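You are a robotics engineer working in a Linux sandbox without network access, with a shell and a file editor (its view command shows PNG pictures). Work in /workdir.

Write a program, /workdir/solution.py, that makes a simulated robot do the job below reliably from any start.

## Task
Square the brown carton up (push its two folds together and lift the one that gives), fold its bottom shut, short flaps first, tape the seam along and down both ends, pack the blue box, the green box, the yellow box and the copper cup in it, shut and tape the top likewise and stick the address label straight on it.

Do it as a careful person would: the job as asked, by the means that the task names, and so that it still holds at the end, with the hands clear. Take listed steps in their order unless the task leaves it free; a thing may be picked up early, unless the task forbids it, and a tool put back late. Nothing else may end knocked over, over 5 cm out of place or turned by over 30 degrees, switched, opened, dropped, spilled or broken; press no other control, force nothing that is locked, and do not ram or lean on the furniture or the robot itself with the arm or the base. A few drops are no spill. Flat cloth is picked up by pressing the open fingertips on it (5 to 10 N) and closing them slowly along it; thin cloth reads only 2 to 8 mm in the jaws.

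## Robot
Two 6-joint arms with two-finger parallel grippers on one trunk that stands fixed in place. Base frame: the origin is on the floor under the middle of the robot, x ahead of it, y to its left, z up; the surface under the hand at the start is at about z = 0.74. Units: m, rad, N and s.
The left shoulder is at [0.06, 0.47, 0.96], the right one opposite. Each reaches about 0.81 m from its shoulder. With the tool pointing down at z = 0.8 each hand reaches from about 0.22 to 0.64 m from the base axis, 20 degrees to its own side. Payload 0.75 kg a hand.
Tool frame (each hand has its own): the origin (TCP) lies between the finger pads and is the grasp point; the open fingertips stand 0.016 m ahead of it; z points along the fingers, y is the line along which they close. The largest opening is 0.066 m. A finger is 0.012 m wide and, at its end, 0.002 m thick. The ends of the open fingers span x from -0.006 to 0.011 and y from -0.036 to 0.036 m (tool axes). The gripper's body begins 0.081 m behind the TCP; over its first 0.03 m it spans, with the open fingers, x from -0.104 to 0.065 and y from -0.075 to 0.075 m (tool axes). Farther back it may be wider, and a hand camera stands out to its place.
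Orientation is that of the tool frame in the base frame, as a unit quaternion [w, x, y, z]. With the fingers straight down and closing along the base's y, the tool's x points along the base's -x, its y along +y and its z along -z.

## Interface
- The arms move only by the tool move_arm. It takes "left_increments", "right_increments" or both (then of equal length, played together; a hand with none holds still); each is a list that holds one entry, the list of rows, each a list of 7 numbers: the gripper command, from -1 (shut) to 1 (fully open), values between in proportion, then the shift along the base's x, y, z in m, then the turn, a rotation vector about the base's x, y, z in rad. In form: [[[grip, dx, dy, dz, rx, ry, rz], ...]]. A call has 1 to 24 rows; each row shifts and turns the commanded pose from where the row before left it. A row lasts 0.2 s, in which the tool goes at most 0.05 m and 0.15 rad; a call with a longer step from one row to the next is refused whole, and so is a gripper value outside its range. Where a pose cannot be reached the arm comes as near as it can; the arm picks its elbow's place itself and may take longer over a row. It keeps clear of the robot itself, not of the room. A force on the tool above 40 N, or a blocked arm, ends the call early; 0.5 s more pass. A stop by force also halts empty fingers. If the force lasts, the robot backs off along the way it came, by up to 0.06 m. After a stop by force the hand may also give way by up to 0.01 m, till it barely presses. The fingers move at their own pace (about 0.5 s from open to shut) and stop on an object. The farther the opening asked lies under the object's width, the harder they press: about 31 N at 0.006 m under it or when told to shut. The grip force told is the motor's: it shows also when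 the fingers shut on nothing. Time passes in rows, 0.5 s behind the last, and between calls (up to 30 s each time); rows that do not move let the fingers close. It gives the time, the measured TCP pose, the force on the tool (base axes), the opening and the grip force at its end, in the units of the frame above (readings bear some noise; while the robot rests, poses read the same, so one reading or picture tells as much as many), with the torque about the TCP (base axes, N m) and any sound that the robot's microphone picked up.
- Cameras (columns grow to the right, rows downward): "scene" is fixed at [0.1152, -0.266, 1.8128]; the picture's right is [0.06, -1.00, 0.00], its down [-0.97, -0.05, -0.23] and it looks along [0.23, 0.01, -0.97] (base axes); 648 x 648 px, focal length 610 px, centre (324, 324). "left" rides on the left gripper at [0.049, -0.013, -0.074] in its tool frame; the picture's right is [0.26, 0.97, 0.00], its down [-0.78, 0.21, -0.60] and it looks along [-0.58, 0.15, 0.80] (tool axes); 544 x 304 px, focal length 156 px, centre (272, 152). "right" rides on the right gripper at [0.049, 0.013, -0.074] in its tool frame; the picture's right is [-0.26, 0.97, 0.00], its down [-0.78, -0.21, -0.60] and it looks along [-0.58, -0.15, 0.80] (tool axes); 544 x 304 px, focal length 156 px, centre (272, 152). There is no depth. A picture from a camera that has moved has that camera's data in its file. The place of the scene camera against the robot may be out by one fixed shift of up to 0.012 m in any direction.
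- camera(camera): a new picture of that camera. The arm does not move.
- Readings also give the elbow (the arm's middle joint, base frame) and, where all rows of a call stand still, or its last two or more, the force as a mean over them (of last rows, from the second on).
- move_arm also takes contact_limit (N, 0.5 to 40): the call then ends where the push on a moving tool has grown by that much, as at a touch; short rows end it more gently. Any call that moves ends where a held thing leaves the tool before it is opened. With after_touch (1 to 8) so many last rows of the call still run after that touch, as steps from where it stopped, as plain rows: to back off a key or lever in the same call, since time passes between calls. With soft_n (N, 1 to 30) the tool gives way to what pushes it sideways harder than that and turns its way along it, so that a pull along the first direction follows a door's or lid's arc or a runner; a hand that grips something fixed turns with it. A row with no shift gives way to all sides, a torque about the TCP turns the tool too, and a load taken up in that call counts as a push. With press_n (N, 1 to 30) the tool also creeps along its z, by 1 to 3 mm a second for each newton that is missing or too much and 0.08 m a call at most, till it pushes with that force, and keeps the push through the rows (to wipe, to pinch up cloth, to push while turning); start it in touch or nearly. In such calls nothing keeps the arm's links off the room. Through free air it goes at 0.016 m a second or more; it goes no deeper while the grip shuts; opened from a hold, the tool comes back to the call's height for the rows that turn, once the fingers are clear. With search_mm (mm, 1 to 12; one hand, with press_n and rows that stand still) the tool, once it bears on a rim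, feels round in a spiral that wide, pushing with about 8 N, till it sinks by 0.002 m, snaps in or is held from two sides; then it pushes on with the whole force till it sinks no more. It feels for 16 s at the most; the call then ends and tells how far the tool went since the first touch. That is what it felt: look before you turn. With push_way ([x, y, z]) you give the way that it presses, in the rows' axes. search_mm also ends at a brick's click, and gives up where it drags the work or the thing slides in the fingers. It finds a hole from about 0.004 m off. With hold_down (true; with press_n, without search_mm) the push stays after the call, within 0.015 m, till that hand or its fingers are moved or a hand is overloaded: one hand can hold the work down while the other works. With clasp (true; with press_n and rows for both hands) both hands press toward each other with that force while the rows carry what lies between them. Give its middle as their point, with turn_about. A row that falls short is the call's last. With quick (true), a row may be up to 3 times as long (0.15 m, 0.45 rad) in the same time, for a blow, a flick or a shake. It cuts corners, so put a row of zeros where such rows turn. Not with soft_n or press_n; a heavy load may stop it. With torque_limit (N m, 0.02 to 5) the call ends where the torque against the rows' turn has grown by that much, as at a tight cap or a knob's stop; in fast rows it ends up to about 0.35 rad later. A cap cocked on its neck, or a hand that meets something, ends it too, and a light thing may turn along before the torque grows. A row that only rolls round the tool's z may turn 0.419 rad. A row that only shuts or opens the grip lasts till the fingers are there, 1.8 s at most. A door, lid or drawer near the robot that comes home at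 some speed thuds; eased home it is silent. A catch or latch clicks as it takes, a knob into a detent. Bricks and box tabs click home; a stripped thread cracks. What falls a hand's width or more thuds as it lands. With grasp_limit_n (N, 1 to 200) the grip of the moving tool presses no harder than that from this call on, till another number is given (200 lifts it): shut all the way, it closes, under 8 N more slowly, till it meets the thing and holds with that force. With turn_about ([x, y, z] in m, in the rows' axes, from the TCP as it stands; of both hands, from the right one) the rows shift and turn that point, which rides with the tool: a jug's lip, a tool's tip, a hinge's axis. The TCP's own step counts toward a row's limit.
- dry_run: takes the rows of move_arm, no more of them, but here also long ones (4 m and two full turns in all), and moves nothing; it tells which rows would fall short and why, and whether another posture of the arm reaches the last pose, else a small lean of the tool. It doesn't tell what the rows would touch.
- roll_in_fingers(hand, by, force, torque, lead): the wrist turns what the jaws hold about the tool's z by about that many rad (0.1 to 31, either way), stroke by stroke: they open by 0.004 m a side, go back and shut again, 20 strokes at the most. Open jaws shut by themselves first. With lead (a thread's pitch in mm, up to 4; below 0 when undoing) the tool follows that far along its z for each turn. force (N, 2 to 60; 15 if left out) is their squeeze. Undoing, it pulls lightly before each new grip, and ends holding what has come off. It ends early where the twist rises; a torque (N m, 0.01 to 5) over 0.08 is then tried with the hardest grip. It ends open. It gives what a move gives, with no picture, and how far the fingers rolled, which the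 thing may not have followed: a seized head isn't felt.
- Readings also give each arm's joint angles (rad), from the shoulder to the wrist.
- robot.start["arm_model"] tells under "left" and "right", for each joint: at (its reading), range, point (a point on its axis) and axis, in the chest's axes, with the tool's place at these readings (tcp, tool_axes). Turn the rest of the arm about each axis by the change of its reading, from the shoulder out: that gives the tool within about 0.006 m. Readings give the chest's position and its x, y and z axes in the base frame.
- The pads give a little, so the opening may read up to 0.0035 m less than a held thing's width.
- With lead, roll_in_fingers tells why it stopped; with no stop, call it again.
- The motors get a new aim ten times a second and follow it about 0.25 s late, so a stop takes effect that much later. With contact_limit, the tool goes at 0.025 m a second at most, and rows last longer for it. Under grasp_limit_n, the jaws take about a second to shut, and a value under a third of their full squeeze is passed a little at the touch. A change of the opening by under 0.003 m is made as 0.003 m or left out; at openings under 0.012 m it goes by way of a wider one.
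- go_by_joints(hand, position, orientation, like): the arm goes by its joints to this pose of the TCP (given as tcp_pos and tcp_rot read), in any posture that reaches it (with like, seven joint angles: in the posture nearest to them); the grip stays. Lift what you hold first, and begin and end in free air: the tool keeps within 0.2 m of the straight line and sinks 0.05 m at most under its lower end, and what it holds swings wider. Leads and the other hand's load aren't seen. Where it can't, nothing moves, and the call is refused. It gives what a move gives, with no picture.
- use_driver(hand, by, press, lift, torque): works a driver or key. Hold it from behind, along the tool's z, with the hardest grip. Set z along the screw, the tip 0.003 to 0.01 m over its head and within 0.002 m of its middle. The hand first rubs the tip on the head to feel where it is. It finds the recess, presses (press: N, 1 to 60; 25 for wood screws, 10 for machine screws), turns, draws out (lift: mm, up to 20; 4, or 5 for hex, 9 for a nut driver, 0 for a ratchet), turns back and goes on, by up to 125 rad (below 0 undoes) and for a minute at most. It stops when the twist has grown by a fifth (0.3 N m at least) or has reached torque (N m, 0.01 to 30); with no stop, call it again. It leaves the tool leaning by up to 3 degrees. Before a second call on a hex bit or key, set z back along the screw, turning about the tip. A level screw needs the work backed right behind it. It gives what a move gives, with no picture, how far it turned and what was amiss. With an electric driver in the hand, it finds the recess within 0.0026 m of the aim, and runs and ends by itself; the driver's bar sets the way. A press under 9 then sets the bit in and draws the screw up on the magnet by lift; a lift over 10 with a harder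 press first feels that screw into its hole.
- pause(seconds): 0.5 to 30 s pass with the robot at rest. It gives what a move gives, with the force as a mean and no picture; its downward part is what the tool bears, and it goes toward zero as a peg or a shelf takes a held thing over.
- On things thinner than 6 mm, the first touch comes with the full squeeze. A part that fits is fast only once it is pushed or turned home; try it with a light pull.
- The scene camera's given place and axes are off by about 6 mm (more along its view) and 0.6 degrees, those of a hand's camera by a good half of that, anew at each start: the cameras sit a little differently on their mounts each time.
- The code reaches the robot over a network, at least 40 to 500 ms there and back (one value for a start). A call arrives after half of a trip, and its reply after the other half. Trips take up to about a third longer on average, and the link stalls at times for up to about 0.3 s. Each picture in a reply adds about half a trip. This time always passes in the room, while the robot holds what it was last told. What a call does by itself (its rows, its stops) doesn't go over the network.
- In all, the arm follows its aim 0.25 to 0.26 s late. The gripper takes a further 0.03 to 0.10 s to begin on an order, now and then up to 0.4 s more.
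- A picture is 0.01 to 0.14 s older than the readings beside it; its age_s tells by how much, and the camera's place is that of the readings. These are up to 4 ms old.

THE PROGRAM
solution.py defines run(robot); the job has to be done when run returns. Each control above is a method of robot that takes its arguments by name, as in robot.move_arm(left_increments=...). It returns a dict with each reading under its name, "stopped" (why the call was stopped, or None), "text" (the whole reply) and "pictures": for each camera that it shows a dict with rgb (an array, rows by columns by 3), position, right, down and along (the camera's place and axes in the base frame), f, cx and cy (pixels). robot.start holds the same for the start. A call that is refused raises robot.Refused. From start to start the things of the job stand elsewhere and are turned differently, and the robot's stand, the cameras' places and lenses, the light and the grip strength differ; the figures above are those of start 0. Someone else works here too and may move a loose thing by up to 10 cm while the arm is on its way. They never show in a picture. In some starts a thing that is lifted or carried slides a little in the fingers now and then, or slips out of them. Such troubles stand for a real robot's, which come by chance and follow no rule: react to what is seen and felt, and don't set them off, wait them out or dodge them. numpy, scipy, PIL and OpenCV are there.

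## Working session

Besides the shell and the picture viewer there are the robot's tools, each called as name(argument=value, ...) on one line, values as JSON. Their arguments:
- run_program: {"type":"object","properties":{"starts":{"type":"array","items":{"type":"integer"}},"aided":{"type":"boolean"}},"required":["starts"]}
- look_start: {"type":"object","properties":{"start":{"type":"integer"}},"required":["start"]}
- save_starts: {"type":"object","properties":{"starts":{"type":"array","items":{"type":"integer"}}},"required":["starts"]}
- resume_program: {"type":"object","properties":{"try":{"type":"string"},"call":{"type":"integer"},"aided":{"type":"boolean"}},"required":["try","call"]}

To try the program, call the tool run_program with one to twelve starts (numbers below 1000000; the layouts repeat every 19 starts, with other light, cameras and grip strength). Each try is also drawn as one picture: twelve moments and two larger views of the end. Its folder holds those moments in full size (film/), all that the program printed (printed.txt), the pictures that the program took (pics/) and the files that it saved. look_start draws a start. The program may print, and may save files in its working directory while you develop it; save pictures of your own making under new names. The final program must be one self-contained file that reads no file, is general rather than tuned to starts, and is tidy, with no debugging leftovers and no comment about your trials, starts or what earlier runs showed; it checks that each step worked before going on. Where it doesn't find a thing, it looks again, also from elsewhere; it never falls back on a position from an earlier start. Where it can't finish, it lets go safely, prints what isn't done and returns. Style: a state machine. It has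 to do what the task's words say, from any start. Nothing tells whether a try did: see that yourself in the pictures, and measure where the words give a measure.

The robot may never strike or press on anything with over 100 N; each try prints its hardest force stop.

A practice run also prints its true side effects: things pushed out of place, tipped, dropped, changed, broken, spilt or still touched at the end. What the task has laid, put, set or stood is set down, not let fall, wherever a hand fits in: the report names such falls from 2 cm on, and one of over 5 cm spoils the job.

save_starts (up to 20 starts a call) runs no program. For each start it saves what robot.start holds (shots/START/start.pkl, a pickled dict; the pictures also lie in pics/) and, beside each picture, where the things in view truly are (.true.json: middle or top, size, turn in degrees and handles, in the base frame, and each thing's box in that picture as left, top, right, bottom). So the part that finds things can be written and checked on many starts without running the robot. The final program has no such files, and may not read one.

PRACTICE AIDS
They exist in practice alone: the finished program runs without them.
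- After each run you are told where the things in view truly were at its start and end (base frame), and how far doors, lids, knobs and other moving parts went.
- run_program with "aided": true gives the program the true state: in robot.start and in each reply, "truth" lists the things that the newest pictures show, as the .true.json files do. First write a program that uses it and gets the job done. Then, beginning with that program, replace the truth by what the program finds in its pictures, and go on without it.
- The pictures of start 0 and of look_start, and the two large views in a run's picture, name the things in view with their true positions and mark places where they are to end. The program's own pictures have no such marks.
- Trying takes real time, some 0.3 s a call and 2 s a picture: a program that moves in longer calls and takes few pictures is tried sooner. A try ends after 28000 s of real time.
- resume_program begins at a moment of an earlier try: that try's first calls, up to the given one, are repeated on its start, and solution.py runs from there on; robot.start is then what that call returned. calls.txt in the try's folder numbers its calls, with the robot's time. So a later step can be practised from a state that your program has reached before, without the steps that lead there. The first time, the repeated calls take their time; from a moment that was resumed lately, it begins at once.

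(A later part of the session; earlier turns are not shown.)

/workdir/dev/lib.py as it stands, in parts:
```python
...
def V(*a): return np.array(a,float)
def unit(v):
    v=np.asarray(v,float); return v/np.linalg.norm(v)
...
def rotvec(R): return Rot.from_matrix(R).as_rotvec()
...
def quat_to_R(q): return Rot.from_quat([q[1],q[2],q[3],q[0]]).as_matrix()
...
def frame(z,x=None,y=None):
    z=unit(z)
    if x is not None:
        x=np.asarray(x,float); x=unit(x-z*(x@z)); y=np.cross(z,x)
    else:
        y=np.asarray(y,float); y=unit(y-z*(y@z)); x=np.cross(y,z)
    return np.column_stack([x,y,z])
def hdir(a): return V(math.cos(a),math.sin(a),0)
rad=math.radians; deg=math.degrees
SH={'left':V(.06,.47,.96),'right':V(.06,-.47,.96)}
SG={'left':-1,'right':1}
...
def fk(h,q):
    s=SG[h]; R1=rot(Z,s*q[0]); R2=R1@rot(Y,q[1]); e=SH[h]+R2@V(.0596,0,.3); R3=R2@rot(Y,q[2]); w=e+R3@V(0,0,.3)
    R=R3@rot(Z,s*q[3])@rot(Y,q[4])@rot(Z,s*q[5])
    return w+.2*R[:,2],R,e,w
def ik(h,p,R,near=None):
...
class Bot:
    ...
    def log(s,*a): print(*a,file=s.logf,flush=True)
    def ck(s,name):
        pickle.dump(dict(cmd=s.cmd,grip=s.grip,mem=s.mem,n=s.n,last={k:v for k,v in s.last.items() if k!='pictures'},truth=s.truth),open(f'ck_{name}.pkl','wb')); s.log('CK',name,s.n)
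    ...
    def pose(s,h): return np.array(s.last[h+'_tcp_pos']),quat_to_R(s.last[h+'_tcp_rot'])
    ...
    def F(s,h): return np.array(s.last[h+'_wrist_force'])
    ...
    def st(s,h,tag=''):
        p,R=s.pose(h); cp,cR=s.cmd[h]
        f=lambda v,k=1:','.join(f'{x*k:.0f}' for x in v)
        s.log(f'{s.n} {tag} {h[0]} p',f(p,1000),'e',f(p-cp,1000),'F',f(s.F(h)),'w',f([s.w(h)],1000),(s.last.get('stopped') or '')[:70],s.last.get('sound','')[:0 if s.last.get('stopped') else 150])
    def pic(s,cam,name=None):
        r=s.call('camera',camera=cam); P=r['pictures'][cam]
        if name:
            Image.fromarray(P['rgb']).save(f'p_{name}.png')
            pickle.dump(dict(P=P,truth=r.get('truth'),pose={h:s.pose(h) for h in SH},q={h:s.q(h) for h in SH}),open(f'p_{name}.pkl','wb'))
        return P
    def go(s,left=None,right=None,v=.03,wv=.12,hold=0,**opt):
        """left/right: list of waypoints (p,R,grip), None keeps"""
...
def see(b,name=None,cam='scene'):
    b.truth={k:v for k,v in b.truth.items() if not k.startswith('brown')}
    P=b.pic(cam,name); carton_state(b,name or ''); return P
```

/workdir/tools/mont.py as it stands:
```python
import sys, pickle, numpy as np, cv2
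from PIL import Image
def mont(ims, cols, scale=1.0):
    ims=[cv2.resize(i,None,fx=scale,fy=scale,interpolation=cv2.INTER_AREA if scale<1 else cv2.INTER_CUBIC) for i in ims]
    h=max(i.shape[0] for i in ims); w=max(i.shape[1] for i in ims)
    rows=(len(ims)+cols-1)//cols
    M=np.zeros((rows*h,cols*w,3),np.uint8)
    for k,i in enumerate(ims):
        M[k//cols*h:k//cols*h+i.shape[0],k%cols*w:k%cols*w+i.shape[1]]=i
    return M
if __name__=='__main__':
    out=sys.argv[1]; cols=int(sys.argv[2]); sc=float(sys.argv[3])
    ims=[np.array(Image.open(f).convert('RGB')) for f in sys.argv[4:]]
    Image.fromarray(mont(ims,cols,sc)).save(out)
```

run_program(starts=[6,8,12], aided=true)

```text
start 6: the program ran to its end; ended at 263 s after 148 calls; force stops 0; side effects: none; picture: runs/006_start6/film.png
truly, at the start (base frame, m): brown carton middle [0.404, -0.076, 0.742], turned -85.0 degrees; blue box middle [0.508, 0.161, 0.756], turned -2.0 degrees; brown carton inside top [0.359, -0.08, 0.818], turned -85.0 degrees; green box middle [0.279, 0.096, 0.754], turned -139.0 degrees; yellow box middle [0.394, 0.172, 0.752], turned 152.0 degrees; copper cup middle [0.222, 0.193, 0.761], turned -90.0 degrees; address label middle [0.4, 0.306, 0.815], turned -93.0 degrees; brown carton left bottom flap middle [0.316, -0.048, 0.748], turned to 0.0 degrees (shut 90.0, open 0.0); brown carton front bottom flap middle [0.315, -0.084, 0.742], turned to 0.0 degrees (shut 90.0, open 0.0); brown carton left wall middle [0.401, -0.041, 0.748], turned to 2.0 degrees (shut 90.0, open 0.0); label feeder middle [0.426, 0.305, 0.777], turned -93.0 degrees; brown carton back bottom flap middle [0.328, -0.233, 0.751], turned to 0.0 degrees (shut 90.0, open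 0.0); brown carton back wall middle [0.416, -0.225, 0.751], turned to 178.0 degrees (shut 90.0, open 0.0); brown carton left top flap middle [0.486, -0.034, 0.748], turned to 0.0 degrees (shut 90.0, open 0.0); brown carton front top flap middle [0.492, -0.069, 0.742], turned to 0.0 degrees (shut 90.0, open 0.0); brown carton back top flap middle [0.505, -0.218, 0.751], turned to 0.0 degrees (shut 90.0, open 0.0)
truly, at the end (base frame, m): brown carton middle [0.404, -0.076, 0.742], turned -85.0 degrees; blue box middle [0.508, 0.161, 0.756], turned -2.0 degrees; brown carton inside top [0.359, -0.08, 0.818], turned -85.0 degrees; green box middle [0.279, 0.096, 0.754], turned -139.0 degrees; yellow box middle [0.394, 0.172, 0.752], turned 152.0 degrees; copper cup middle [0.222, 0.193, 0.761], turned -90.0 degrees; address label middle [0.4, 0.306, 0.815], turned -93.0 degrees; brown carton back bottom flap middle [0.328, -0.233, 0.751], turned to 0.0 degrees (shut 90.0, open 0.0); brown carton back wall middle [0.416, -0.225, 0.751], turned to 178.0 degrees (shut 90.0, open 0.0); brown carton front bottom flap middle [0.315, -0.084, 0.742], turned to 0.0 degrees (shut 90.0, open 0.0); label feeder middle [0.426, 0.305, 0.777], turned -93.0 degrees; brown carton left bottom flap middle [0.316, -0.048, 0.748], turned to 0.0 degrees (shut 90.0, open 0.0); red tape gun middle [0.375, -0.423, 0.769], turned 1.0 degrees; brown carton back top flap middle [0.505, -0.218, 0.751], turned to 0.0 degrees (shut 90.0, open 0.0); brown carton left wall middle [0.401, -0.041, 0.748], turned to 2.0 degrees (shut 90.0, open 0.0); brown carton front top flap middle [0.492, -0.069, 0.742], turned to 0.0 degrees (shut 90.0, open 0.0)
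truly, parts that move: brown carton left bottom flap turns from 90 (shut) to 0 (open) degrees: 0 at the start, 0 to 0 on the way, 0 at the end; brown carton front bottom flap turns from 90 (shut) to 0 (open) degrees: 0 at the start, 0 to 0 on the way, 0 at the end; brown carton left wall turns from 90 (shut) to 0 (open) degrees: 2 at the start, 2 to 2 on the way, 2 at the end; brown carton back bottom flap turns from 90 (shut) to 0 (open) degrees: 0 at the start, 0 to 0 on the way, 0 at the end; brown carton back wall turns from 90 (shut) to 0 (open) degrees: 178 at the start, 178 to 178 on the way, 178 at the end; brown carton left top flap turns from 90 (shut) to 0 (open) degrees: 0 at the start, 0 to 0 on the way, 0 at the end; brown carton front top flap turns from 90 (shut) to 0 (open) degrees: 0 at the start, 0 to 0 on the way, 0 at the end; brown carton back top flap turns from 90 (shut) to 0 (open) degrees: 0 at the start, 0 to 0 on the way, 0 at the end

start 8: the program ran to its end; ended at 255 s after 148 calls; force stops 0; side effects: none; picture: runs/006_start8/film.png
truly, at the start (base frame, m): brown carton middle [0.37, -0.125, 0.742], turned -90.0 degrees; blue box middle [0.53, 0.05, 0.756], turned -163.0 degrees; brown carton inside top [0.325, -0.125, 0.818], turned -90.0 degrees; green box middle [0.344, 0.05, 0.754], turned -70.0 degrees; yellow box middle [0.251, 0.037, 0.752], turned 107.0 degrees; copper cup middle [0.315, 0.197, 0.761], turned -57.0 degrees; address label middle [0.47, 0.185, 0.815], turned -90.0 degrees; label feeder middle [0.496, 0.185, 0.777], turned -90.0 degrees; brown carton left wall middle [0.37, -0.09, 0.748], turned to 2.0 degrees (shut 90.0, open 0.0); brown carton left bottom flap middle [0.285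, -0.09, 0.748], turned to 0.0 degrees (shut 90.0, open 0.0); brown carton front bottom flap middle [0.281, -0.125, 0.742], turned to 0.0 degrees (shut 90.0, open 0.0); brown carton left top flap middle [0.455, -0.09, 0.748], turned to 0.0 degrees (shut 90.0, open 0.0); brown carton front top flap middle [0.459, -0.125, 0.742], turned to 0.0 degrees (shut 90.0, open 0.0); brown carton back wall middle [0.37, -0.275, 0.751], turned to 178.0 degrees (shut 90.0, open 0.0); brown carton back bottom flap middle [0.281, -0.275, 0.751], turned to 0.0 degrees (shut 90.0, open 0.0); brown carton back top flap middle [0.459, -0.275, 0.751], turned to 0.0 degrees (shut 90.0, open 0.0)
truly, at the end (base frame, m): blue box middle [0.53, 0.05, 0.756], turned -163.0 degrees; brown carton inside top [0.325, -0.125, 0.818], turned -90.0 degrees; green box middle [0.344, 0.05, 0.754], turned -70.0 degrees; yellow box middle [0.251, 0.037, 0.752], turned 107.0 degrees; copper cup middle [0.315, 0.197, 0.761], turned -57.0 degrees; address label middle [0.47, 0.185, 0.815], turned -90.0 degrees; brown carton back bottom flap middle [0.281, -0.275, 0.751], turned to 0.0 degrees (shut 90.0, open 0.0); brown carton back wall middle [0.37, -0.275, 0.751], turned to 178.0 degrees (shut 90.0, open 0.0); brown carton front bottom flap middle [0.281, -0.125, 0.742], turned to 0.0 degrees (shut 90.0, open 0.0); brown carton left bottom flap middle [0.285, -0.09, 0.748], turned to 0.0 degrees (shut 90.0, open 0.0); brown carton back top flap middle [0.459, -0.275, 0.751], turned to 0.0 degrees (shut 90.0, open 0.0); brown carton left wall middle [0.37, -0.09, 0.748], turned to 2.0 degrees (shut 90.0, open 0.0); brown carton front top flap middle [0.459, -0.125, 0.742], turned to 0.0 degrees (shut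 90.0, open 0.0); brown carton left top flap middle [0.455, -0.09, 0.748], turned to 0.0 degrees (shut 90.0, open 0.0); label feeder middle [0.496, 0.185, 0.777], turned -90.0 degrees; red tape gun middle [0.399, -0.511, 0.769], turned 2.0 degrees
truly, parts that move: brown carton left wall turns from 90 (shut) to 0 (open) degrees: 2 at the start, 2 to 2 on the way, 2 at the end; brown carton left bottom flap turns from 90 (shut) to 0 (open) degrees: 0 at the start, 0 to 0 on the way, 0 at the end; brown carton front bottom flap turns from 90 (shut) to 0 (open) degrees: 0 at the start, 0 to 0 on the way, 0 at the end; brown carton left top flap turns from 90 (shut) to 0 (open) degrees: 0 at the start, 0 to 0 on the way, 0 at the end; brown carton front top flap turns from 90 (shut) to 0 (open) degrees: 0 at the start, 0 to 0 on the way, 0 at the end; brown carton back wall turns from 90 (shut) to 0 (open) degrees: 178 at the start, 178 to 178 on the way, 178 at the end; brown carton back bottom flap turns from 90 (shut) to 0 (open) degrees: 0 at the start, 0 to 0 on the way, 0 at the end; brown carton back top flap turns from 90 (shut) to 0 (open) degrees: 0 at the start, 0 to 0 on the way, 0 at the end

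start 12: the program ran to its end; ended at 301 s after 148 calls; force stops 0; side effects: none; picture: runs/006_start12/film.png
truly, at the start (base frame, m): brown carton middle [0.324, -0.21, 0.742], turned -83.0 degrees; blue box middle [0.406, -0.032, 0.756], turned -15.0 degrees; brown carton inside top [0.28, -0.216, 0.818], turned -83.0 degrees; green box middle [0.276, -0.026, 0.754], turned 15.0 degrees; yellow box middle [0.541, -0.006, 0.752], turned -147.0 degrees; copper cup middle [0.266, 0.07, 0.761], turned -95.0 degrees; address label middle [0.438, 0.145, 0.815], turned -76.0 degrees; brown carton back wall middle [0.344, -0.359, 0.751], turned to 178.0 degrees (shut 90.0, open 0.0); label feeder middle [0.464, 0.151, 0.777], turned -76.0 degrees; brown carton back top flap middle [0.432, -0.347, 0.751], turned to 0.0 degrees (shut 90.0, open 0.0); brown carton back bottom flap middle [0.255, -0.37, 0.751], turned to 0.0 degrees (shut 90.0, open 0.0); brown carton front top flap middle [0.412, -0.199, 0.742], turned to 0.0 degrees (shut 90.0, open 0.0); brown carton left wall middle [0.319, -0.175, 0.748], turned to 2.0 degrees (shut 90.0, open 0.0); brown carton left top flap middle [0.404, -0.164, 0.748], turned to 0.0 degrees (shut 90.0, open 0.0); brown carton front bottom flap middle [0.236, -0.222, 0.742], turned to 0.0 degrees (shut 90.0, open 0.0); brown carton left bottom flap middle [0.235, -0.186, 0.748], turned to 0.0 degrees (shut 90.0, open 0.0)
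truly, at the end (base frame, m): blue box middle [0.406, -0.032, 0.756], turned -15.0 degrees; brown carton inside top [0.28, -0.216, 0.818], turned -83.0 degrees; green box middle [0.276, -0.026, 0.754], turned 15.0 degrees; yellow box middle [0.541, -0.006, 0.752], turned -147.0 degrees; copper cup middle [0.266, 0.07, 0.761], turned -95.0 degrees; address label middle [0.438, 0.145, 0.815], turned -76.0 degrees; brown carton front bottom flap middle [0.236, -0.222, 0.742], turned to 0.0 degrees (shut 90.0, open 0.0); brown carton left bottom flap middle [0.235, -0.186, 0.748], turned to 0.0 degrees (shut 90.0, open 0.0); brown carton left wall middle [0.319, -0.175, 0.748], turned to 2.0 degrees (shut 90.0, open 0.0); brown carton back bottom flap middle [0.255, -0.37, 0.751], turned to 0.0 degrees (shut 90.0, open 0.0); brown carton back wall middle [0.344, -0.359, 0.751], turned to 178.0 degrees (shut 90.0, open 0.0); brown carton left top flap middle [0.404, -0.164, 0.748], turned to 0.0 degrees (shut 90.0, open 0.0); brown carton front top flap middle [0.412, -0.199, 0.742], turned to 0.0 degrees (shut 90.0, open 0.0); brown carton back top flap middle [0.432, -0.347, 0.751], turned to 0.0 degrees (shut 90.0, open 0.0); label feeder middle [0.464, 0.151, 0.777], turned -76.0 degrees; red tape gun middle [0.4, -0.55, 0.769], turned 24.0 degrees
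truly, parts that move: brown carton back wall turns from 90 (shut) to 0 (open) degrees: 178 at the start, 178 to 178 on the way, 178 at the end; brown carton back top flap turns from 90 (shut) to 0 (open) degrees: 0 at the start, 0 to 0 on the way, 0 at the end; brown carton back bottom flap turns from 90 (shut) to 0 (open) degrees: 0 at the start, 0 to 0 on the way, 0 at the end; brown carton front top flap turns from 90 (shut) to 0 (open) degrees: 0 at the start, 0 to 0 on the way, 0 at the end; brown carton left wall turns from 90 (shut) to 0 (open) degrees: 2 at the start, 2 to 2 on the way, 2 at the end; brown carton left top flap turns from 90 (shut) to 0 (open) degrees: 0 at the start, 0 to 0 on the way, 0 at the end; brown carton front bottom flap turns from 90 (shut) to 0 (open) degrees: 0 at the start, 0 to 0 on the way, 0 at the end; brown carton left bottom flap turns from 90 (shut) to 0 (open) degrees: 0 at the start, 0 to 0 on the way, 0 at the end
```

```bash
cd /workdir; cat > dev/fitj.py <<'E'
import sys; sys.path.insert(0,'/workdir/dev')
from lib import *
def loadall(f):
    out=[]
    with open(f,'rb') as h:
        while 1:
            try: out.append(pickle.load(h))
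            except EOFError: return out
def jac(h,q):
    p,R,_,_=fk(h,q); J=np.zeros((6,6))
    for i in range(6):
        d=q.copy(); d[i]+=1e-6; p2,R2,_,_=fk(h,d); J[:3,i]=(p2-p)/1e-6; J[3:,i]=rotvec(R2@R.T)/1e-6
    return J
if __name__=='__main__':
  import matplotlib
E
cat > /tmp/f.py <<'E'
import sys; sys.path.insert(0,'/workdir/dev')
from lib import *
from fitj import loadall,jac
for run in ['006_start6','006_start8','006_start12']:
  D=loadall(f'/workdir/runs/{run}/data.pkl')
  for h in ['left','right']:
    E=[];T=[];Gv=[];PE=[];FE=[]
    for d in D:
        r=d['r']; p=np.array(r[h+'_tcp_pos']); R=quat_to_R(r[h+'_tcp_rot'])
        q0=np.array(r[h+'_joint angles'])[[0,1,3,4,5,6]]
        q=ik(h,p,R,q0); qc=ik(h,*d['cmd'][h],q0)
        if q is None or qc is None: continue
        FE.append(fk(h,q0)[0]-p)
        w=np.r_[r.get(h+'_mean force',r[h+'_wrist_force']),r[h+'_moment']]
        T.append(jac(h,q).T@w); E.append(q-qc); PE.append(p-d['cmd'][h][0])
        _,_,e,wr=fk(h,q); rr=lambda a:(a-SH[h])@hdir(SG[h]*q[0])
        Gv.append([rr(e),rr(wr)-rr(e),rr(p)-rr(wr)])
    E,T,Gv=map(np.array,(E,T,Gv))
    print(run,h,'poserr mean',np.mean(PE,0)*1e3,'sd',np.std(PE,0)*1e3,'fk',np.abs(FE).max()*1e3)
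    if run!='006_start12':
      for i in range(6):
        A=np.c_[T[:,i],np.ones(len(E)),Gv] if i in(1,2,4) else np.c_[T[:,i],np.ones(len(E))]
        c=np.linalg.lstsq(A,E[:,i],rcond=None)[0]
        print('  ',i,'K %.0f'%(1/c[0]),c[1:].round(4),'res %.4f sdE %.4f |tau| %.2f'%(np.std(A@c-E[:,i]),E[:,i].std(),np.percentile(np.abs(T[:,i]),70)))
E
sed -i '/__main__/,$d' dev/fitj.py; python3 /tmp/f.py
```

```text
006_start6 left poserr mean [ 2.4869  1.4314 -5.2476] sd [2.3291 2.5087 6.8794] fk 1.0921415186643246
   0 K 252 [-0.0115] res 0.0057 sdE 0.0060 |tau| 0.46
   1 K 525 [ 0.0185 -0.0179 -0.0104  0.0179] res 0.0187 sdE 0.0189 |tau| 1.30
   2 K 463 [ 0.0138  0.0008 -0.0807  0.0074] res 0.0150 sdE 0.0165 |tau| 3.52
   3 K -161 [0.0202] res 0.0143 sdE 0.0144 |tau| 0.18
   4 K -3123 [ 0.0701  0.0208 -0.2277 -0.0028] res 0.0144 sdE 0.0150 |tau| 2.21
   5 K -90 [-0.0226] res 0.0157 sdE 0.0157 |tau| 0.05
006_start6 right poserr mean [-1.3144  0.3852  1.3061] sd [1.9632 1.6386 4.6038] fk 0.8817280806409089
   0 K 387 [-0.0036] res 0.0075 sdE 0.0075 |tau| 0.32
   1 K 303 [-0.0801  0.0329  0.2534  0.0864] res 0.0133 sdE 0.0145 |tau| 0.77
   2 K 328 [ 0.0522  0.025  -0.1871 -0.0702] res 0.0100 sdE 0.0131 |tau| 2.55
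   3 K 492 [0.0155] res 0.0172 sdE 0.0172 |tau| 0.15
   4 K 2379 [ 0.0269 -0.0291 -0.0721  0.0917] res 0.0152 sdE 0.0161 |tau| 1.44
   5 K 21 [-0.0136] res 0.0185 sdE 0.0185 |tau| 0.03
006_start8 left poserr mean [ 2.5269  1.8948 -3.3951] sd [2.2032 2.2444 6.6056] fk 1.1427690691635517
   0 K 367 [-0.0129] res 0.0060 sdE 0.0061 |tau| 0.36
   1 K 442 [ 0.0028 -0.0227  0.0418 -0.0077] res 0.0181 sdE 0.0184 |tau| 1.15
   2 K 498 [ 0.0255  0.0165 -0.1434  0.0395] res 0.0157 sdE 0.0173 |tau| 3.42
   3 K -192 [0.0218] res 0.0151 sdE 0.0151 |tau| 0.17
   4 K -1756 [ 0.0667  0.0122 -0.1957 -0.0139] res 0.0160 sdE 0.0163 |tau| 2.12
   5 K -20 [-0.0247] res 0.0165 sdE 0.0165 |tau| 0.03
006_start8 right poserr mean [-1.0636  0.5877  0.8311] sd [2.0249 1.5936 4.8914] fk 0.893303468915807
   0 K 658 [-0.0036] res 0.0073 sdE 0.0073 |tau| 0.39
   1 K 388 [-0.0748  0.0222  0.2466  0.0696] res 0.0144 sdE 0.0153 |tau| 0.96
   2 K 362 [ 0.0571  0.0192 -0.2116 -0.0332] res 0.0089 sdE 0.0123 |tau| 3.03
   3 K 123 [0.0148] res 0.0167 sdE 0.0167 |tau| 0.19
   4 K 1287 [ 0.0119 -0.0227 -0.0173  0.0539] res 0.0150 sdE 0.0153 |tau| 1.66
   5 K -22 [-0.0125] res 0.0176 sdE 0.0176 |tau| 0.04
006_start12 left poserr mean [ 2.6611  2.0181 -0.2692] sd [2.3376 2.2227 6.7524] fk 1.11068478169829
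006_start12 right poserr mean [-0.7927 -0.1414 -2.3972] sd [2.1005 1.6636 4.6725] fk 1.1006056275001397
```

```bash
cd /workdir; cat > /tmp/f.py <<'E'
import sys; sys.path.insert(0,'/workdir/dev')
from lib import *
from fitj import loadall,jac
D=loadall(f'/workdir/runs/006_start8/data.pkl'); h='right'; qp=None
for d in D[:26]:
    r=d['r']; p=np.array(r[h+'_tcp_pos']); R=quat_to_R(r[h+'_tcp_rot'])
    q0=np.array(r[h+'_joint angles'])[[0,1,3,4,5,6]]
    q=ik(h,p,R,q0); qc=ik(h,*d['cmd'][h],q0)
    w=np.r_[r.get(h+'_mean force',r[h+'_wrist_force']),r[h+'_moment']]
    f=lambda v,k=1:' '.join(f'{x*k:4.0f}' for x in v)
    if qp is not None: print(f(np.clip(qc-qp,-.099,.099),1e3),'|',f(q-qc,1e3),'|',f(jac(h,q).T@w,10),'|',f(p-d['cmd'][h][0],1e3),'|',f(rotvec(R@d['cmd'][h][1].T),1e3))
    qp=qc
E
python3 /tmp/f.py
```

```text
 -14  -46   35    5   10  -18 |    4   -7   -8    3   12   -4 |    3    1  -26    0  -19   -0 |    1    2    4 |    1   -3    5
  14   10    9   -6  -18   19 |   -2  -17   -6    7   21  -12 |   -3   -3  -24   -1  -10    1 |   -1   -0    5 |    2   -1    3
  99    3  -99   99  -99  -99 |  -14   -4  -20   20   52  -16 |    1    7   31   -2   13   -0 |   -1   -1    5 |    3   29    1
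 -16   80  -26   37  -49  -54 |   -8   -7  -17   14   60  -10 |    5    5   30   -2   18   -0 |   -4   -1    4 |   -1   36    8
  42  -35   41  -33  -16   65 |  -15   22  -32   24   57  -24 |   -5    0  -29    1  -14    0 |    1    0   -1 |   -7   45    6
 -99   99  -99  -99   40   99 |   -7  -14    6   33    2  -32 |   -5    4   29    1   13    0 |   -3   -1    3 |   12    4    4
 -23    5   11   15  -21  -30 |   -4  -13   -3   43   13  -38 |    3  -10    1    0    5   -0 |   -2    1    5 |   15    7    5
  -5  -70   43   17   25  -23 |   -5   20  -13   42   11  -39 |    6    6  -26   -0  -18   -0 |    1    2   -6 |    7   26    6
  99  -99   99  -99   99   99 |    8    5  -15   -8    7    4 |    3   -2  -25   -5  -16    1 |    2    2    5 |   -1   -9    3
 -69  -44  -16   61   13  -99 |   12    5   -2  -11    6    7 |    4   14   18    5   -2   -0 |    0    1   -0 |  -10    0    5
  93  -33   24  -45   57   90 |   11    4  -19   -7   12    2 |    3   -2  -25   -5  -16    0 |    1    2    6 |   -1   -9    3
  -8   99  -99   99  -20  -99 |   -3  -19   -1    7    5  -12 |   -4    7   29    2   12    0 |   -1   -1    5 |   10   -8    4
  46   11  -67   -4   66   30 |   -5  -18   -3   11    8  -17 |   -7    7   31    1   13    0 |   -1   -1    5 |   10   -4    6
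 -99  -45   39   71  -47  -99 |   -1    4  -18   12   21  -14 |    6   -1  -27    0  -14   -0 |    0    1    4 |    0   11    4
  99   99  -99   99   99   99 |    4  -14   12   -2   -3    4 |   -1   10   34    1   20   -0 |   -3   -1    3 |    4   -5    0
  -8   12   30   -0  -43   -4 |    4  -14   -6    0    5    5 |    3  -18  -17   -0   -2   -0 |   -1    1    8 |   13   -8   -1
  72  -48   33  -12   23   73 |   -0   27   -8    2   -6   -1 |    1   -1  -34   -1  -27   -0 |    2    3  -10 |  -11    9    2
 -99  -97   99   18  -99  -99 |   -5   30  -25   28   39  -19 |    3    9   -7    0   -6   -0 |   -1    2   -8 |   -5   49    3
 -25  -32   17   12   12  -31 |   -4   34  -29   26   28  -16 |    4    0  -34    0  -26   -0 |    2    4   -7 |    1   39    3
  17   12  -12   -7    2   19 |   -9   23  -19   29   28  -23 |   -3   12    7   -0   -2   -0 |   -0    0   -6 |    1   39    3
 -99  -88   99   -1   99   99 |   -4   19  -13   20   10  -16 |    3    1  -30    1  -22   -0 |    1    2   -4 |   11   21    6
  39  -60   39   -7   25   39 |   -9   19  -14   17    5  -16 |   -1   -1  -32   -1  -24    0 |    3    1   -3 |   10   15    2
 -29   59   16    2  -78  -22 |   -5  -16   -9   17   11  -13 |    3  -15  -16    1   -1    0 |   -0    1    9 |   16   -9    1
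  99  -99   99  -99   99   99 |   -7    9  -20   12    5  -16 |    4   -2  -28   -3  -20    0 |    2    3    3 |    8    6    4
 -39   28   -4    1  -34  -30 |   -2  -18  -14   12   13  -13 |    1   -6   -1    0    7    0 |   -1    1    8 |   18   -5    5
```

```bash
cd /workdir
cat >> dev/lib.py <<'E'
def settle(b,tol=.002,n=3,**W):
    """go, then correct by the readings"""
    b.go(**W,hold=1)
    T={h:b.cmd[h] for h in W}
    for i in range(n):
        bad={}
        for h in W:
            p,R=b.pose(h); b.cmd[h]=(p,R)
            if np.linalg.norm(p-T[h][0])>tol or np.linalg.norm(rotvec(R@T[h][1].T))>.02: bad[h]=T[h]
        if not bad: break
        b.go(**bad,v=.01,hold=1)
    for h in W: b.cmd[h]=b.pose(h)
def shift(b,v=.01,hold=0,opt={},**D):
    return b.go(**{h:(b.cmd[h][0]+d,None) for h,d in D.items()},v=v,hold=hold,**opt)
def touch(b,h,d,maxd=.05,step=.003,lag=.004):
    """step along d until the hand stops following"""
    d=unit(d); hist=[b.pose(h)[0]@d]
    for i in range(int(maxd/step)):
        shift(b,**{h:d*step}); hist.append(b.pose(h)[0]@d)
        if b.last['stopped']: return True
        if len(hist)>2 and (hist[-1]-hist[-3])<step*.5: return True
    return False
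E
cat > solution.py <<'E'
import sys; sys.path.insert(0,'/workdir/dev')
from lib import *
def run(robot):
    b=Bot(robot)
    def geo():
        c=b.truth['brown carton']; u=hdir(rad(c['yaw'])); v=np.cross(Z,u); C=np.array(c['centre']); C[2]=.74
        return u,v,C-u*.11,C+u*.26
    for k,var in enumerate(['pad','side']):
        u,v,LF,RF=geo()
        if var=='pad':
            t=rad(14)
            RR=frame(-u*math.sin(t)-Z*math.cos(t),x=-v); tr=V(0,-.033,.016)
            RL=frame(u*math.sin(t)-Z*math.cos(t),x=-v); tl=V(0,.033,.016)
        else:
            RR=frame(-Z,x=u); tr=V(-.006,0,.016)
            RL=frame(-Z,x=-u); tl=V(-.006,0,.016)
        L=lambda p:(p-RL@tl,RL,1); Rr=lambda p:(p-RR@tr,RR,1)
        b.go(left=L(LF-u*.015+Z*.08),right=Rr(RF+u*.015+Z*.08))
        settle(b,left=L(LF-u*.015+Z*.025),right=Rr(RF+u*.015+Z*.025))
        shift(b,left=-Z*.008,right=-Z*.008)
        for h in SH: touch(b,h,-Z); b.st(h,'touch')
        b.log('tips',b.pose('left')[0]+b.pose('left')[1]@tl,b.pose('right')[0]+b.pose('right')[1]@tr)
        shift(b,left=Z*.003,right=Z*.003)
        for i in range(8):
            shift(b,left=u*.005,right=-u*.005)
            if i>1: b.st('left'); b.st('right')
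            if b.last['stopped']: break
            if i in(3,5,7): see(b)
            if abs(b.F('right')@u)>25: break
        see(b,f'{k}a'); b.pic('left',f'{k}l'); b.pic('right',f'{k}r')
        for i in range(5):
            shift(b,right=Z*.012-u*.002*i); b.st('right'); see(b,f'{k}f{i}')
        p=b.cmd['right'][0]
        shift(b,right=-Z*.05+u*.02); shift(b,left=-u*.02,right=u*.02); shift(b,left=Z*.08,right=Z*.08); see(b)
E
```

```text
(no output)
```

run_program(starts=[6], aided=true)

```text
start 6: the program ran to its end; ended at 86 s after 102 calls; force stops 3, the hardest at 40 N; side effects: none; picture: runs/007_start6/film.png
truly, at the start (base frame, m): brown carton middle [0.404, -0.076, 0.742], turned -85.0 degrees; blue box middle [0.508, 0.161, 0.756], turned -2.0 degrees; brown carton inside top [0.359, -0.08, 0.818], turned -85.0 degrees; green box middle [0.279, 0.096, 0.754], turned -139.0 degrees; yellow box middle [0.394, 0.172, 0.752], turned 152.0 degrees; copper cup middle [0.222, 0.193, 0.761], turned -90.0 degrees; address label middle [0.4, 0.306, 0.815], turned -93.0 degrees; brown carton left bottom flap middle [0.316, -0.048, 0.748], turned to 0.0 degrees (shut 90.0, open 0.0); brown carton front bottom flap middle [0.315, -0.084, 0.742], turned to 0.0 degrees (shut 90.0, open 0.0); brown carton left wall middle [0.401, -0.041, 0.748], turned to 2.0 degrees (shut 90.0, open 0.0); label feeder middle [0.426, 0.305, 0.777], turned -93.0 degrees; brown carton back bottom flap middle [0.328, -0.233, 0.751], turned to 0.0 degrees (shut 90.0, open 0.0); brown carton back wall middle [0.416, -0.225, 0.751], turned to 178.0 degrees (shut 90.0, open 0.0); brown carton left top flap middle [0.486, -0.034, 0.748], turned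 to 0.0 degrees (shut 90.0, open 0.0); brown carton front top flap middle [0.492, -0.069, 0.742], turned to 0.0 degrees (shut 90.0, open 0.0); brown carton back top flap middle [0.505, -0.218, 0.751], turned to 0.0 degrees (shut 90.0, open 0.0)
truly, at the end (base frame, m): brown carton middle [0.406, -0.074, 0.742], turned -85.0 degrees; blue box middle [0.508, 0.161, 0.756], turned -2.0 degrees; brown carton inside top [0.362, -0.078, 0.818], turned -85.0 degrees; green box middle [0.279, 0.096, 0.754], turned -139.0 degrees; yellow box middle [0.394, 0.172, 0.752], turned 152.0 degrees; copper cup middle [0.222, 0.193, 0.761], turned -90.0 degrees; address label middle [0.4, 0.306, 0.815], turned -93.0 degrees; red tape gun middle [0.367, -0.445, 0.769], turned -10.0 degrees; brown carton left wall middle [0.403, -0.039, 0.748], turned to 2.0 degrees (shut 90.0, open 0.0); brown carton right wall middle [0.424, -0.258, 0.744], turned to 2.0 degrees (shut 90.0, open 0.0); brown carton left top flap middle [0.487, -0.031, 0.748], turned to 0.0 degrees (shut 90.0, open 0.0); brown carton left bottom flap middle [0.318, -0.047, 0.748], turned to 0.0 degrees (shut 90.0, open 0.0); brown carton right bottom flap middle [0.339, -0.266, 0.744], turned to -0.1 degrees (shut 90.0, open 0.0); brown carton back wall middle [0.421, -0.223, 0.751], turned to 178.0 degrees (shut 90.0, open 0.0); brown carton front top flap middle [0.495, -0.065, 0.742], turned to 0.0 degrees (shut 90.0, open 0.0); brown carton front bottom flap middle [0.318, -0.082, 0.742], turned to 0.0 degrees (shut 90.0, open 0.0)
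truly, parts that move: brown carton left bottom flap turns from 90 (shut) to 0 (open) degrees: 0 at the start, 0 to 0 on the way, 0 at the end; brown carton front bottom flap turns from 90 (shut) to 0 (open) degrees: 0 at the start, 0 to 0 on the way, 0 at the end; brown carton left wall turns from 90 (shut) to 0 (open) degrees: 2 at the start, 2 to 2 on the way, 2 at the end; brown carton back bottom flap turns from 90 (shut) to 0 (open) degrees: 0 at the start, 0 to 0.1 on the way, 0.1 at the end; brown carton back wall turns from 90 (shut) to 0 (open) degrees: 178 at the start, 178 to 178 on the way, 178 at the end; brown carton left top flap turns from 90 (shut) to 0 (open) degrees: 0 at the start, 0 to 0 on the way, 0 at the end; brown carton front top flap turns from 90 (shut) to 0 (open) degrees: 0 at the start, 0 to 0 on the way, 0 at the end; brown carton back top flap turns from 90 (shut) to 0 (open) degrees: 0 at the start, 0 to 0.1 on the way, 0.1 at the end
```

```bash
cd /workdir; cd $(ls -d runs/* | tail -1); cut -c1-130 log.txt; python3 ../../tools/mont.py ../../view/a.png 2 1 p_{0l,0r,1l,1r}.png
```

```text
17 touch l p 397,19,764 e 2,-1,17 F -6,8,14 w 66  
30 touch r p 434,-315,765 e 4,3,16 F -6,-2,25 w 66  
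tips [0.3944 0.0472 0.74  ] [ 0.4371 -0.3423  0.7414]
34  l p 402,10,763 e 5,4,14 F -12,18,13 w 66  
34  r p 434,-314,765 e 6,-12,13 F -7,-16,24 w 66  
35  l p 404,6,764 e 7,5,14 F -8,15,6 w 66  
35  r p 434,-312,765 e 6,-15,13 F -9,-19,24 w 66  
36  c[0.404, -0.076, 0.742] yaw-85.0 tilt0 fbf=0 ftf=0 kbf=0 ktf=0 kw=178 lbf=0 ltf=0 lw=2
37  l p 405,1,764 e 7,5,14 F -10,21,15 w 66  
37  r p 435,-309,765 e 7,-16,13 F -9,-20,25 w 66  
38  l p 405,-0,763 e 7,9,14 F -16,25,17 w 66  
38  r p 435,-308,765 e 8,-20,13 F -12,-25,25 w 66  
39  c[0.404, -0.077, 0.742] yaw-85.0 tilt0 fbf=0 ftf=0 kbf=0 ktf=0 kw=178 lbf=0 ltf=0 lw=2
40  l p 405,-1,763 e 0,0,0 F 2,-3,8 w 66 stopped in row 1 (left hand): the force on the tool passed its limit a 
40  r p 436,-308,765 e 0,0,0 F 4,1,5 w 66 stopped in row 1 (left hand): the force on the tool passed its limit a 
41 0a c[0.404, -0.078, 0.742] yaw-85.0 tilt0 fbf=0 ftf=0 kbf=0 ktf=0 kw=178 lbf=0 ltf=0 lw=2
44  r p 434,-308,768 e -2,-1,-9 F 7,2,-6 w 66  
45 0f0 c[0.404, -0.078, 0.742] yaw-85.0 tilt0 fbf=0 ftf=0 kbf=0 ktf=0 kw=178 lbf=0 ltf=0 lw=2
46  r p 432,-309,777 e -3,-3,-11 F 3,-1,-7 w 66  
47 0f1 c[0.404, -0.078, 0.745] yaw-85.0 tilt2 fbf=0 ftf=0 kbf=0 ktf=0 kw=178 lbf=0 ltf=0 lw=2
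48  r p 431,-308,789 e -5,-6,-12 F -0,-4,-6 w 66  
49 0f2 c[0.403, -0.078, 0.748] yaw-86.0 tilt3 fbf=0 ftf=0 kbf=0 ktf=0 kw=178 lbf=0 ltf=0 lw=2
50  r p 431,-307,799 e -3,-11,-14 F 0,-7,-9 w 66  
51 0f3 c[0.403, -0.077, 0.751] yaw-86.0 tilt5 fbf=0 ftf=0 kbf=0 ktf=0 kw=178 lbf=0 ltf=0 lw=2
52  r p 433,-305,809 e -1,-17,-16 F 1,-13,-8 w 66  
53 0f4 c[0.404, -0.077, 0.754] yaw-85.0 tilt7 fbf=0 ftf=0 kbf=0 ktf=0 kw=178 lbf=0 ltf=0 lw=2
57  c[0.407, -0.076, 0.742] yaw-85.0 tilt0 fbf=-0 ftf=0 kbf=0 ktf=0 kw=178 lbf=0 ltf=0 lw=2
68 touch l p 395,56,756 e 0,1,6 F -2,4,12 w 65  
75 touch r p 430,-356,757 e -1,0,6 F -6,-3,20 w 66  
tips [0.3959 0.0497 0.7403] [ 0.4296 -0.3498  0.7414]
79  l p 400,47,756 e 4,8,3 F -11,20,12 w 66  
79  r p 430,-353,758 e 0,-12,3 F -9,-14,14 w 66  
80  l p 401,42,756 e 4,7,3 F -11,18,10 w 66  
80  r p 430,-349,758 e 1,-13,3 F -10,-14,18 w 66  
81  c[0.407, -0.076, 0.742] yaw-85.0 tilt0 fbf=-0 ftf=0 kbf=0 ktf=0 kw=178 lbf=0 ltf=0 lw=2
82  l p 402,37,756 e 5,8,3 F -10,19,11 w 66  
82  r p 430,-345,758 e 1,-14,3 F -8,-16,17 w 66  
83  l p 403,35,756 e 5,10,3 F -14,24,12 w 65  
83  r p 430,-343,758 e 2,-17,3 F -7,-18,15 w 66  
84  c[0.406, -0.074, 0.742] yaw-85.0 tilt0 fbf=-0 ftf=0 kbf=0 ktf=0 kw=178 lbf=0 ltf=0 lw=2
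85  l p 403,35,756 e 0,0,0 F 4,-5,6 w 65 stopped in row 1 (left hand): the force on the tool passed its limit a 
85  r p 430,-342,757 e 0,0,0 F 3,2,6 w 66 stopped in row 1 (left hand): the force on the tool passed its limit a 
86 1a c[0.406, -0.074, 0.742] yaw-85.0 tilt0 fbf=-0 ftf=0 kbf=0 ktf=0 kw=178 lbf=0 ltf=0 lw=2
89  r p 428,-343,761 e -3,-1,-9 F 5,3,-5 w 66  
90 1f0 c[0.406, -0.074, 0.742] yaw-85.0 tilt0 ftf=0 kw=178 lbf=0 ltf=0 lw=2 rbf=-0 rtf=-0 rw=2
91  r p 426,-344,771 e -4,-3,-10 F -1,-1,-7 w 66  
92 1f1 c[0.406, -0.074, 0.742] yaw-85.0 tilt0 ftf=0 kw=178 lbf=0 ltf=0 lw=2 rbf=-0 rtf=-0 rw=2
93  r p 426,-341,783 e -4,-4,-10 F -0,-0,-6 w 66  
94 1f2 c[0.406, -0.074, 0.742] yaw-85.0 tilt0 ftf=0 kw=178 lbf=0 ltf=0 lw=2 rbf=-0 rtf=-0 rw=2
95  r p 425,-334,795 e -5,-4,-11 F -1,-1,-6 w 66  
96 1f3 c[0.406, -0.074, 0.742] yaw-85.0 tilt0 ftf=0 kw=178 lbf=0 ltf=0 lw=2 rbf=-0 rtf=-0 rw=2
97  r p 425,-327,806 e -4,-4,-11 F -1,-1,-6 w 66  
98 1f4 c[0.406, -0.074, 0.742] yaw-85.0 tilt0 ftf=0 kw=178 lbf=0 ltf=0 lw=2 rbf=-0 rtf=-0 rw=2
102  c[0.406, -0.074, 0.742] yaw-85.0 tilt0 ftf=0 kw=178 lbf=0 ltf=0 lw=2 rbf=-0 rtf=-0 rw=2
```

View /workdir/view/a.png

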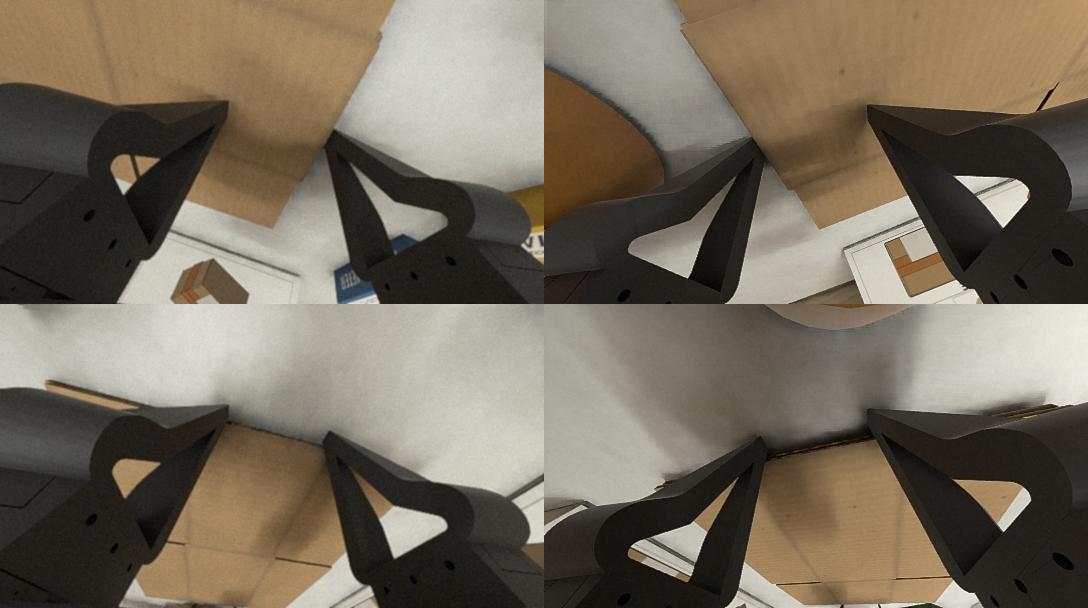

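```bash
cd /workdir
cat > solution.py <<'E'
import sys; sys.path.insert(0,'/workdir/dev')
from lib import *
def run(robot):
    b=Bot(robot)
    def geo():
        c=b.truth['brown carton']; u=hdir(rad(c['yaw'])); v=np.cross(Z,u); C=np.array(c['centre']); C[2]=.74
        return u,v,C-u*.11,C+u*.26
    u,v,LF,RF=geo()
    t=rad(20)
    RR=frame(-u*math.sin(t)-Z*math.cos(t),x=-v); tr=V(0,-.033,.016)
    RL=frame(u*math.sin(t)-Z*math.cos(t),x=-v); tl=V(0,.033,.016)
    T={'left':tl,'right':tr}
    def tip(h): p,R=b.pose(h); return p+R@T[h]
    def zfix(zl,zr,n=4):
        for i in range(n):
            dl=zl-tip('left')[2]; dr=zr-tip('right')[2]
            if max(abs(dl),abs(dr))<.0006: break
            shift(b,left=Z*dl,right=Z*dr)
    L=lambda p:(p-RL@tl,RL,1); Rr=lambda p:(p-RR@tr,RR,1)
    b.go(left=L(LF-u*.015+Z*.08),right=Rr(RF+u*.015+Z*.08))
    settle(b,left=L(LF-u*.015+Z*.015),right=Rr(RF+u*.015+Z*.02))
    for i in range(12):
        shift(b,left=u*.004,right=-u*.004)
        if b.last['stopped']: break
        zfix(.743,.749)
        b.log(i,'L',(tip('left')-LF)@u*1e3,tip('left')[2],b.F('left'),'R',(tip('right')-RF)@u*1e3,tip('right')[2],b.F('right'))
        if abs(b.F('right')@u)>27 or abs(b.F('left')@u)>31: break
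    see(b,'a')
    for i in range(6):
        shift(b,right=Z*.005); b.log('R',(tip('right')-RF)@u*1e3,tip('right')[2],b.F('right'),b.last['stopped']); see(b,f'f{i}')
    shift(b,right=-Z*.02+u*.01); shift(b,left=-u*.02,right=u*.02); shift(b,left=Z*.08,right=Z*.08); see(b)
    b.ck('a')
    u,v,LF,RF=geo()
    if v[0]<0: v=-v
    # hold and lift near flaps
    RL=frame(u*.5-Z*.87,x=-u); p=LF+u*.10+Z*.06
    b.go(left=(p,RL,0)); shift(b,left=-Z*.02); touch(b,'left',-Z); b.st('left')
    t=rad(25); RR=frame(v*math.sin(t)-Z*math.cos(t),x=u); tr=V(0,.033*np.sign(RR[:,1]@-v),.016); T['right']=tr
    E=LF+u*.30-v*.125
    b.go(right=(E-v*.015+Z*.08-RR@tr,RR,1)); settle(b,right=(E-v*.015+Z*.003-RR@tr,RR,1)); b.st('right')
    shift(b,right=v*.022); b.st('right'); see(b,'b')
    H=E+v*.075+Z*.006
    for a in (10,20,35,50,65):
        b.go(right=(H+(-v*math.cos(rad(a))+Z*math.sin(rad(a)))*.067-Z*.008-RR@tr,RR,1),v=.01); b.st('right'); see(b,f'c{a}')
    shift(b,right=-v*.04); shift(b,right=Z*.06,left=Z*.08); see(b,'d'); b.pic('right','dr')
    b.ck('b')
E
```

```text
(no output)
```

run_program(starts=[6], aided=true)

```text
start 6: the program ran to its end; ended at 76 s after 81 calls; force stops 2, the hardest at 40 N; side effects: none; picture: runs/008_start6/film.png
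truly, at the start (base frame, m): brown carton middle [0.404, -0.076, 0.742], turned -85.0 degrees; blue box middle [0.508, 0.161, 0.756], turned -2.0 degrees; brown carton inside top [0.359, -0.08, 0.818], turned -85.0 degrees; green box middle [0.279, 0.096, 0.754], turned -139.0 degrees; yellow box middle [0.394, 0.172, 0.752], turned 152.0 degrees; copper cup middle [0.222, 0.193, 0.761], turned -90.0 degrees; address label middle [0.4, 0.306, 0.815], turned -93.0 degrees; brown carton left bottom flap middle [0.316, -0.048, 0.748], turned to 0.0 degrees (shut 90.0, open 0.0); brown carton front bottom flap middle [0.315, -0.084, 0.742], turned to 0.0 degrees (shut 90.0, open 0.0); brown carton left wall middle [0.401, -0.041, 0.748], turned to 2.0 degrees (shut 90.0, open 0.0); label feeder middle [0.426, 0.305, 0.777], turned -93.0 degrees; brown carton back bottom flap middle [0.328, -0.233, 0.751], turned to 0.0 degrees (shut 90.0, open 0.0); brown carton back wall middle [0.416, -0.225, 0.751], turned to 178.0 degrees (shut 90.0, open 0.0); brown carton left top flap middle [0.486, -0.034, 0.748], turned to 0.0 degrees (shut 90.0, open 0.0); brown carton front top flap middle [0.492, -0.069, 0.742], turned to 0.0 degrees (shut 90.0, open 0.0); brown carton back top flap middle [0.505, -0.218, 0.751], turned to 0.0 degrees (shut 90.0, open 0.0)
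truly, at the end (base frame, m): brown carton middle [0.409, -0.071, 0.742], turned -84.0 degrees; blue box middle [0.508, 0.161, 0.756], turned -2.0 degrees; brown carton inside top [0.365, -0.076, 0.818], turned -84.0 degrees; green box middle [0.279, 0.096, 0.754], turned -139.0 degrees; yellow box middle [0.394, 0.172, 0.752], turned 152.0 degrees; copper cup middle [0.222, 0.193, 0.761], turned -90.0 degrees; address label middle [0.4, 0.306, 0.815], turned -93.0 degrees; brown carton left wall middle [0.405, -0.036, 0.748], turned to 2.0 degrees (shut 90.0, open 0.0); brown carton left top flap middle [0.49, -0.027, 0.748], turned to 0.0 degrees (shut 90.0, open 0.0); brown carton left bottom flap middle [0.321, -0.046, 0.748], turned to 0.0 degrees (shut 90.0, open 0.0); brown carton front top flap middle [0.497, -0.062, 0.742], turned to 0.3 degrees (shut 90.0, open 0.0); brown carton front bottom flap middle [0.321, -0.081, 0.742], turned to 0.0 degrees (shut 90.0, open 0.0); brown carton back bottom flap middle [0.337, -0.23, 0.752], turned to -0.9 degrees (shut 90.0, open 0.0); brown carton back wall middle [0.425, -0.22, 0.751], turned to 178.0 degrees (shut 90.0, open 0.0); brown carton back top flap middle [0.514, -0.211, 0.751], turned to 0.1 degrees (shut 90.0, open 0.0); red tape gun middle [0.362, -0.459, 0.769], turned -12.0 degrees
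truly, parts that move: brown carton left bottom flap turns from 90 (shut) to 0 (open) degrees: 0 at the start, 0 to 0 on the way, 0 at the end; brown carton front bottom flap turns from 90 (shut) to 0 (open) degrees: 0 at the start, 0 to 0 on the way, 0 at the end; brown carton left wall turns from 90 (shut) to 0 (open) degrees: 2 at the start, 2 to 2 on the way, 2 at the end; brown carton back bottom flap turns from 90 (shut) to 0 (open) degrees: 0 at the start, -2 to 0.1 on the way, -0.9 at the end; brown carton back wall turns from 90 (shut) to 0 (open) degrees: 178 at the start, 178 to 178 on the way, 178 at the end; brown carton left top flap turns from 90 (shut) to 0 (open) degrees: 0 at the start, 0 to 0 on the way, 0 at the end; brown carton front top flap turns from 90 (shut) to 0 (open) degrees: 0 at the start, 0 to 0.3 on the way, 0.3 at the end; brown carton back top flap turns from 90 (shut) to 0 (open) degrees: 0 at the start, 0 to 0.1 on the way, 0.1 at the end
```

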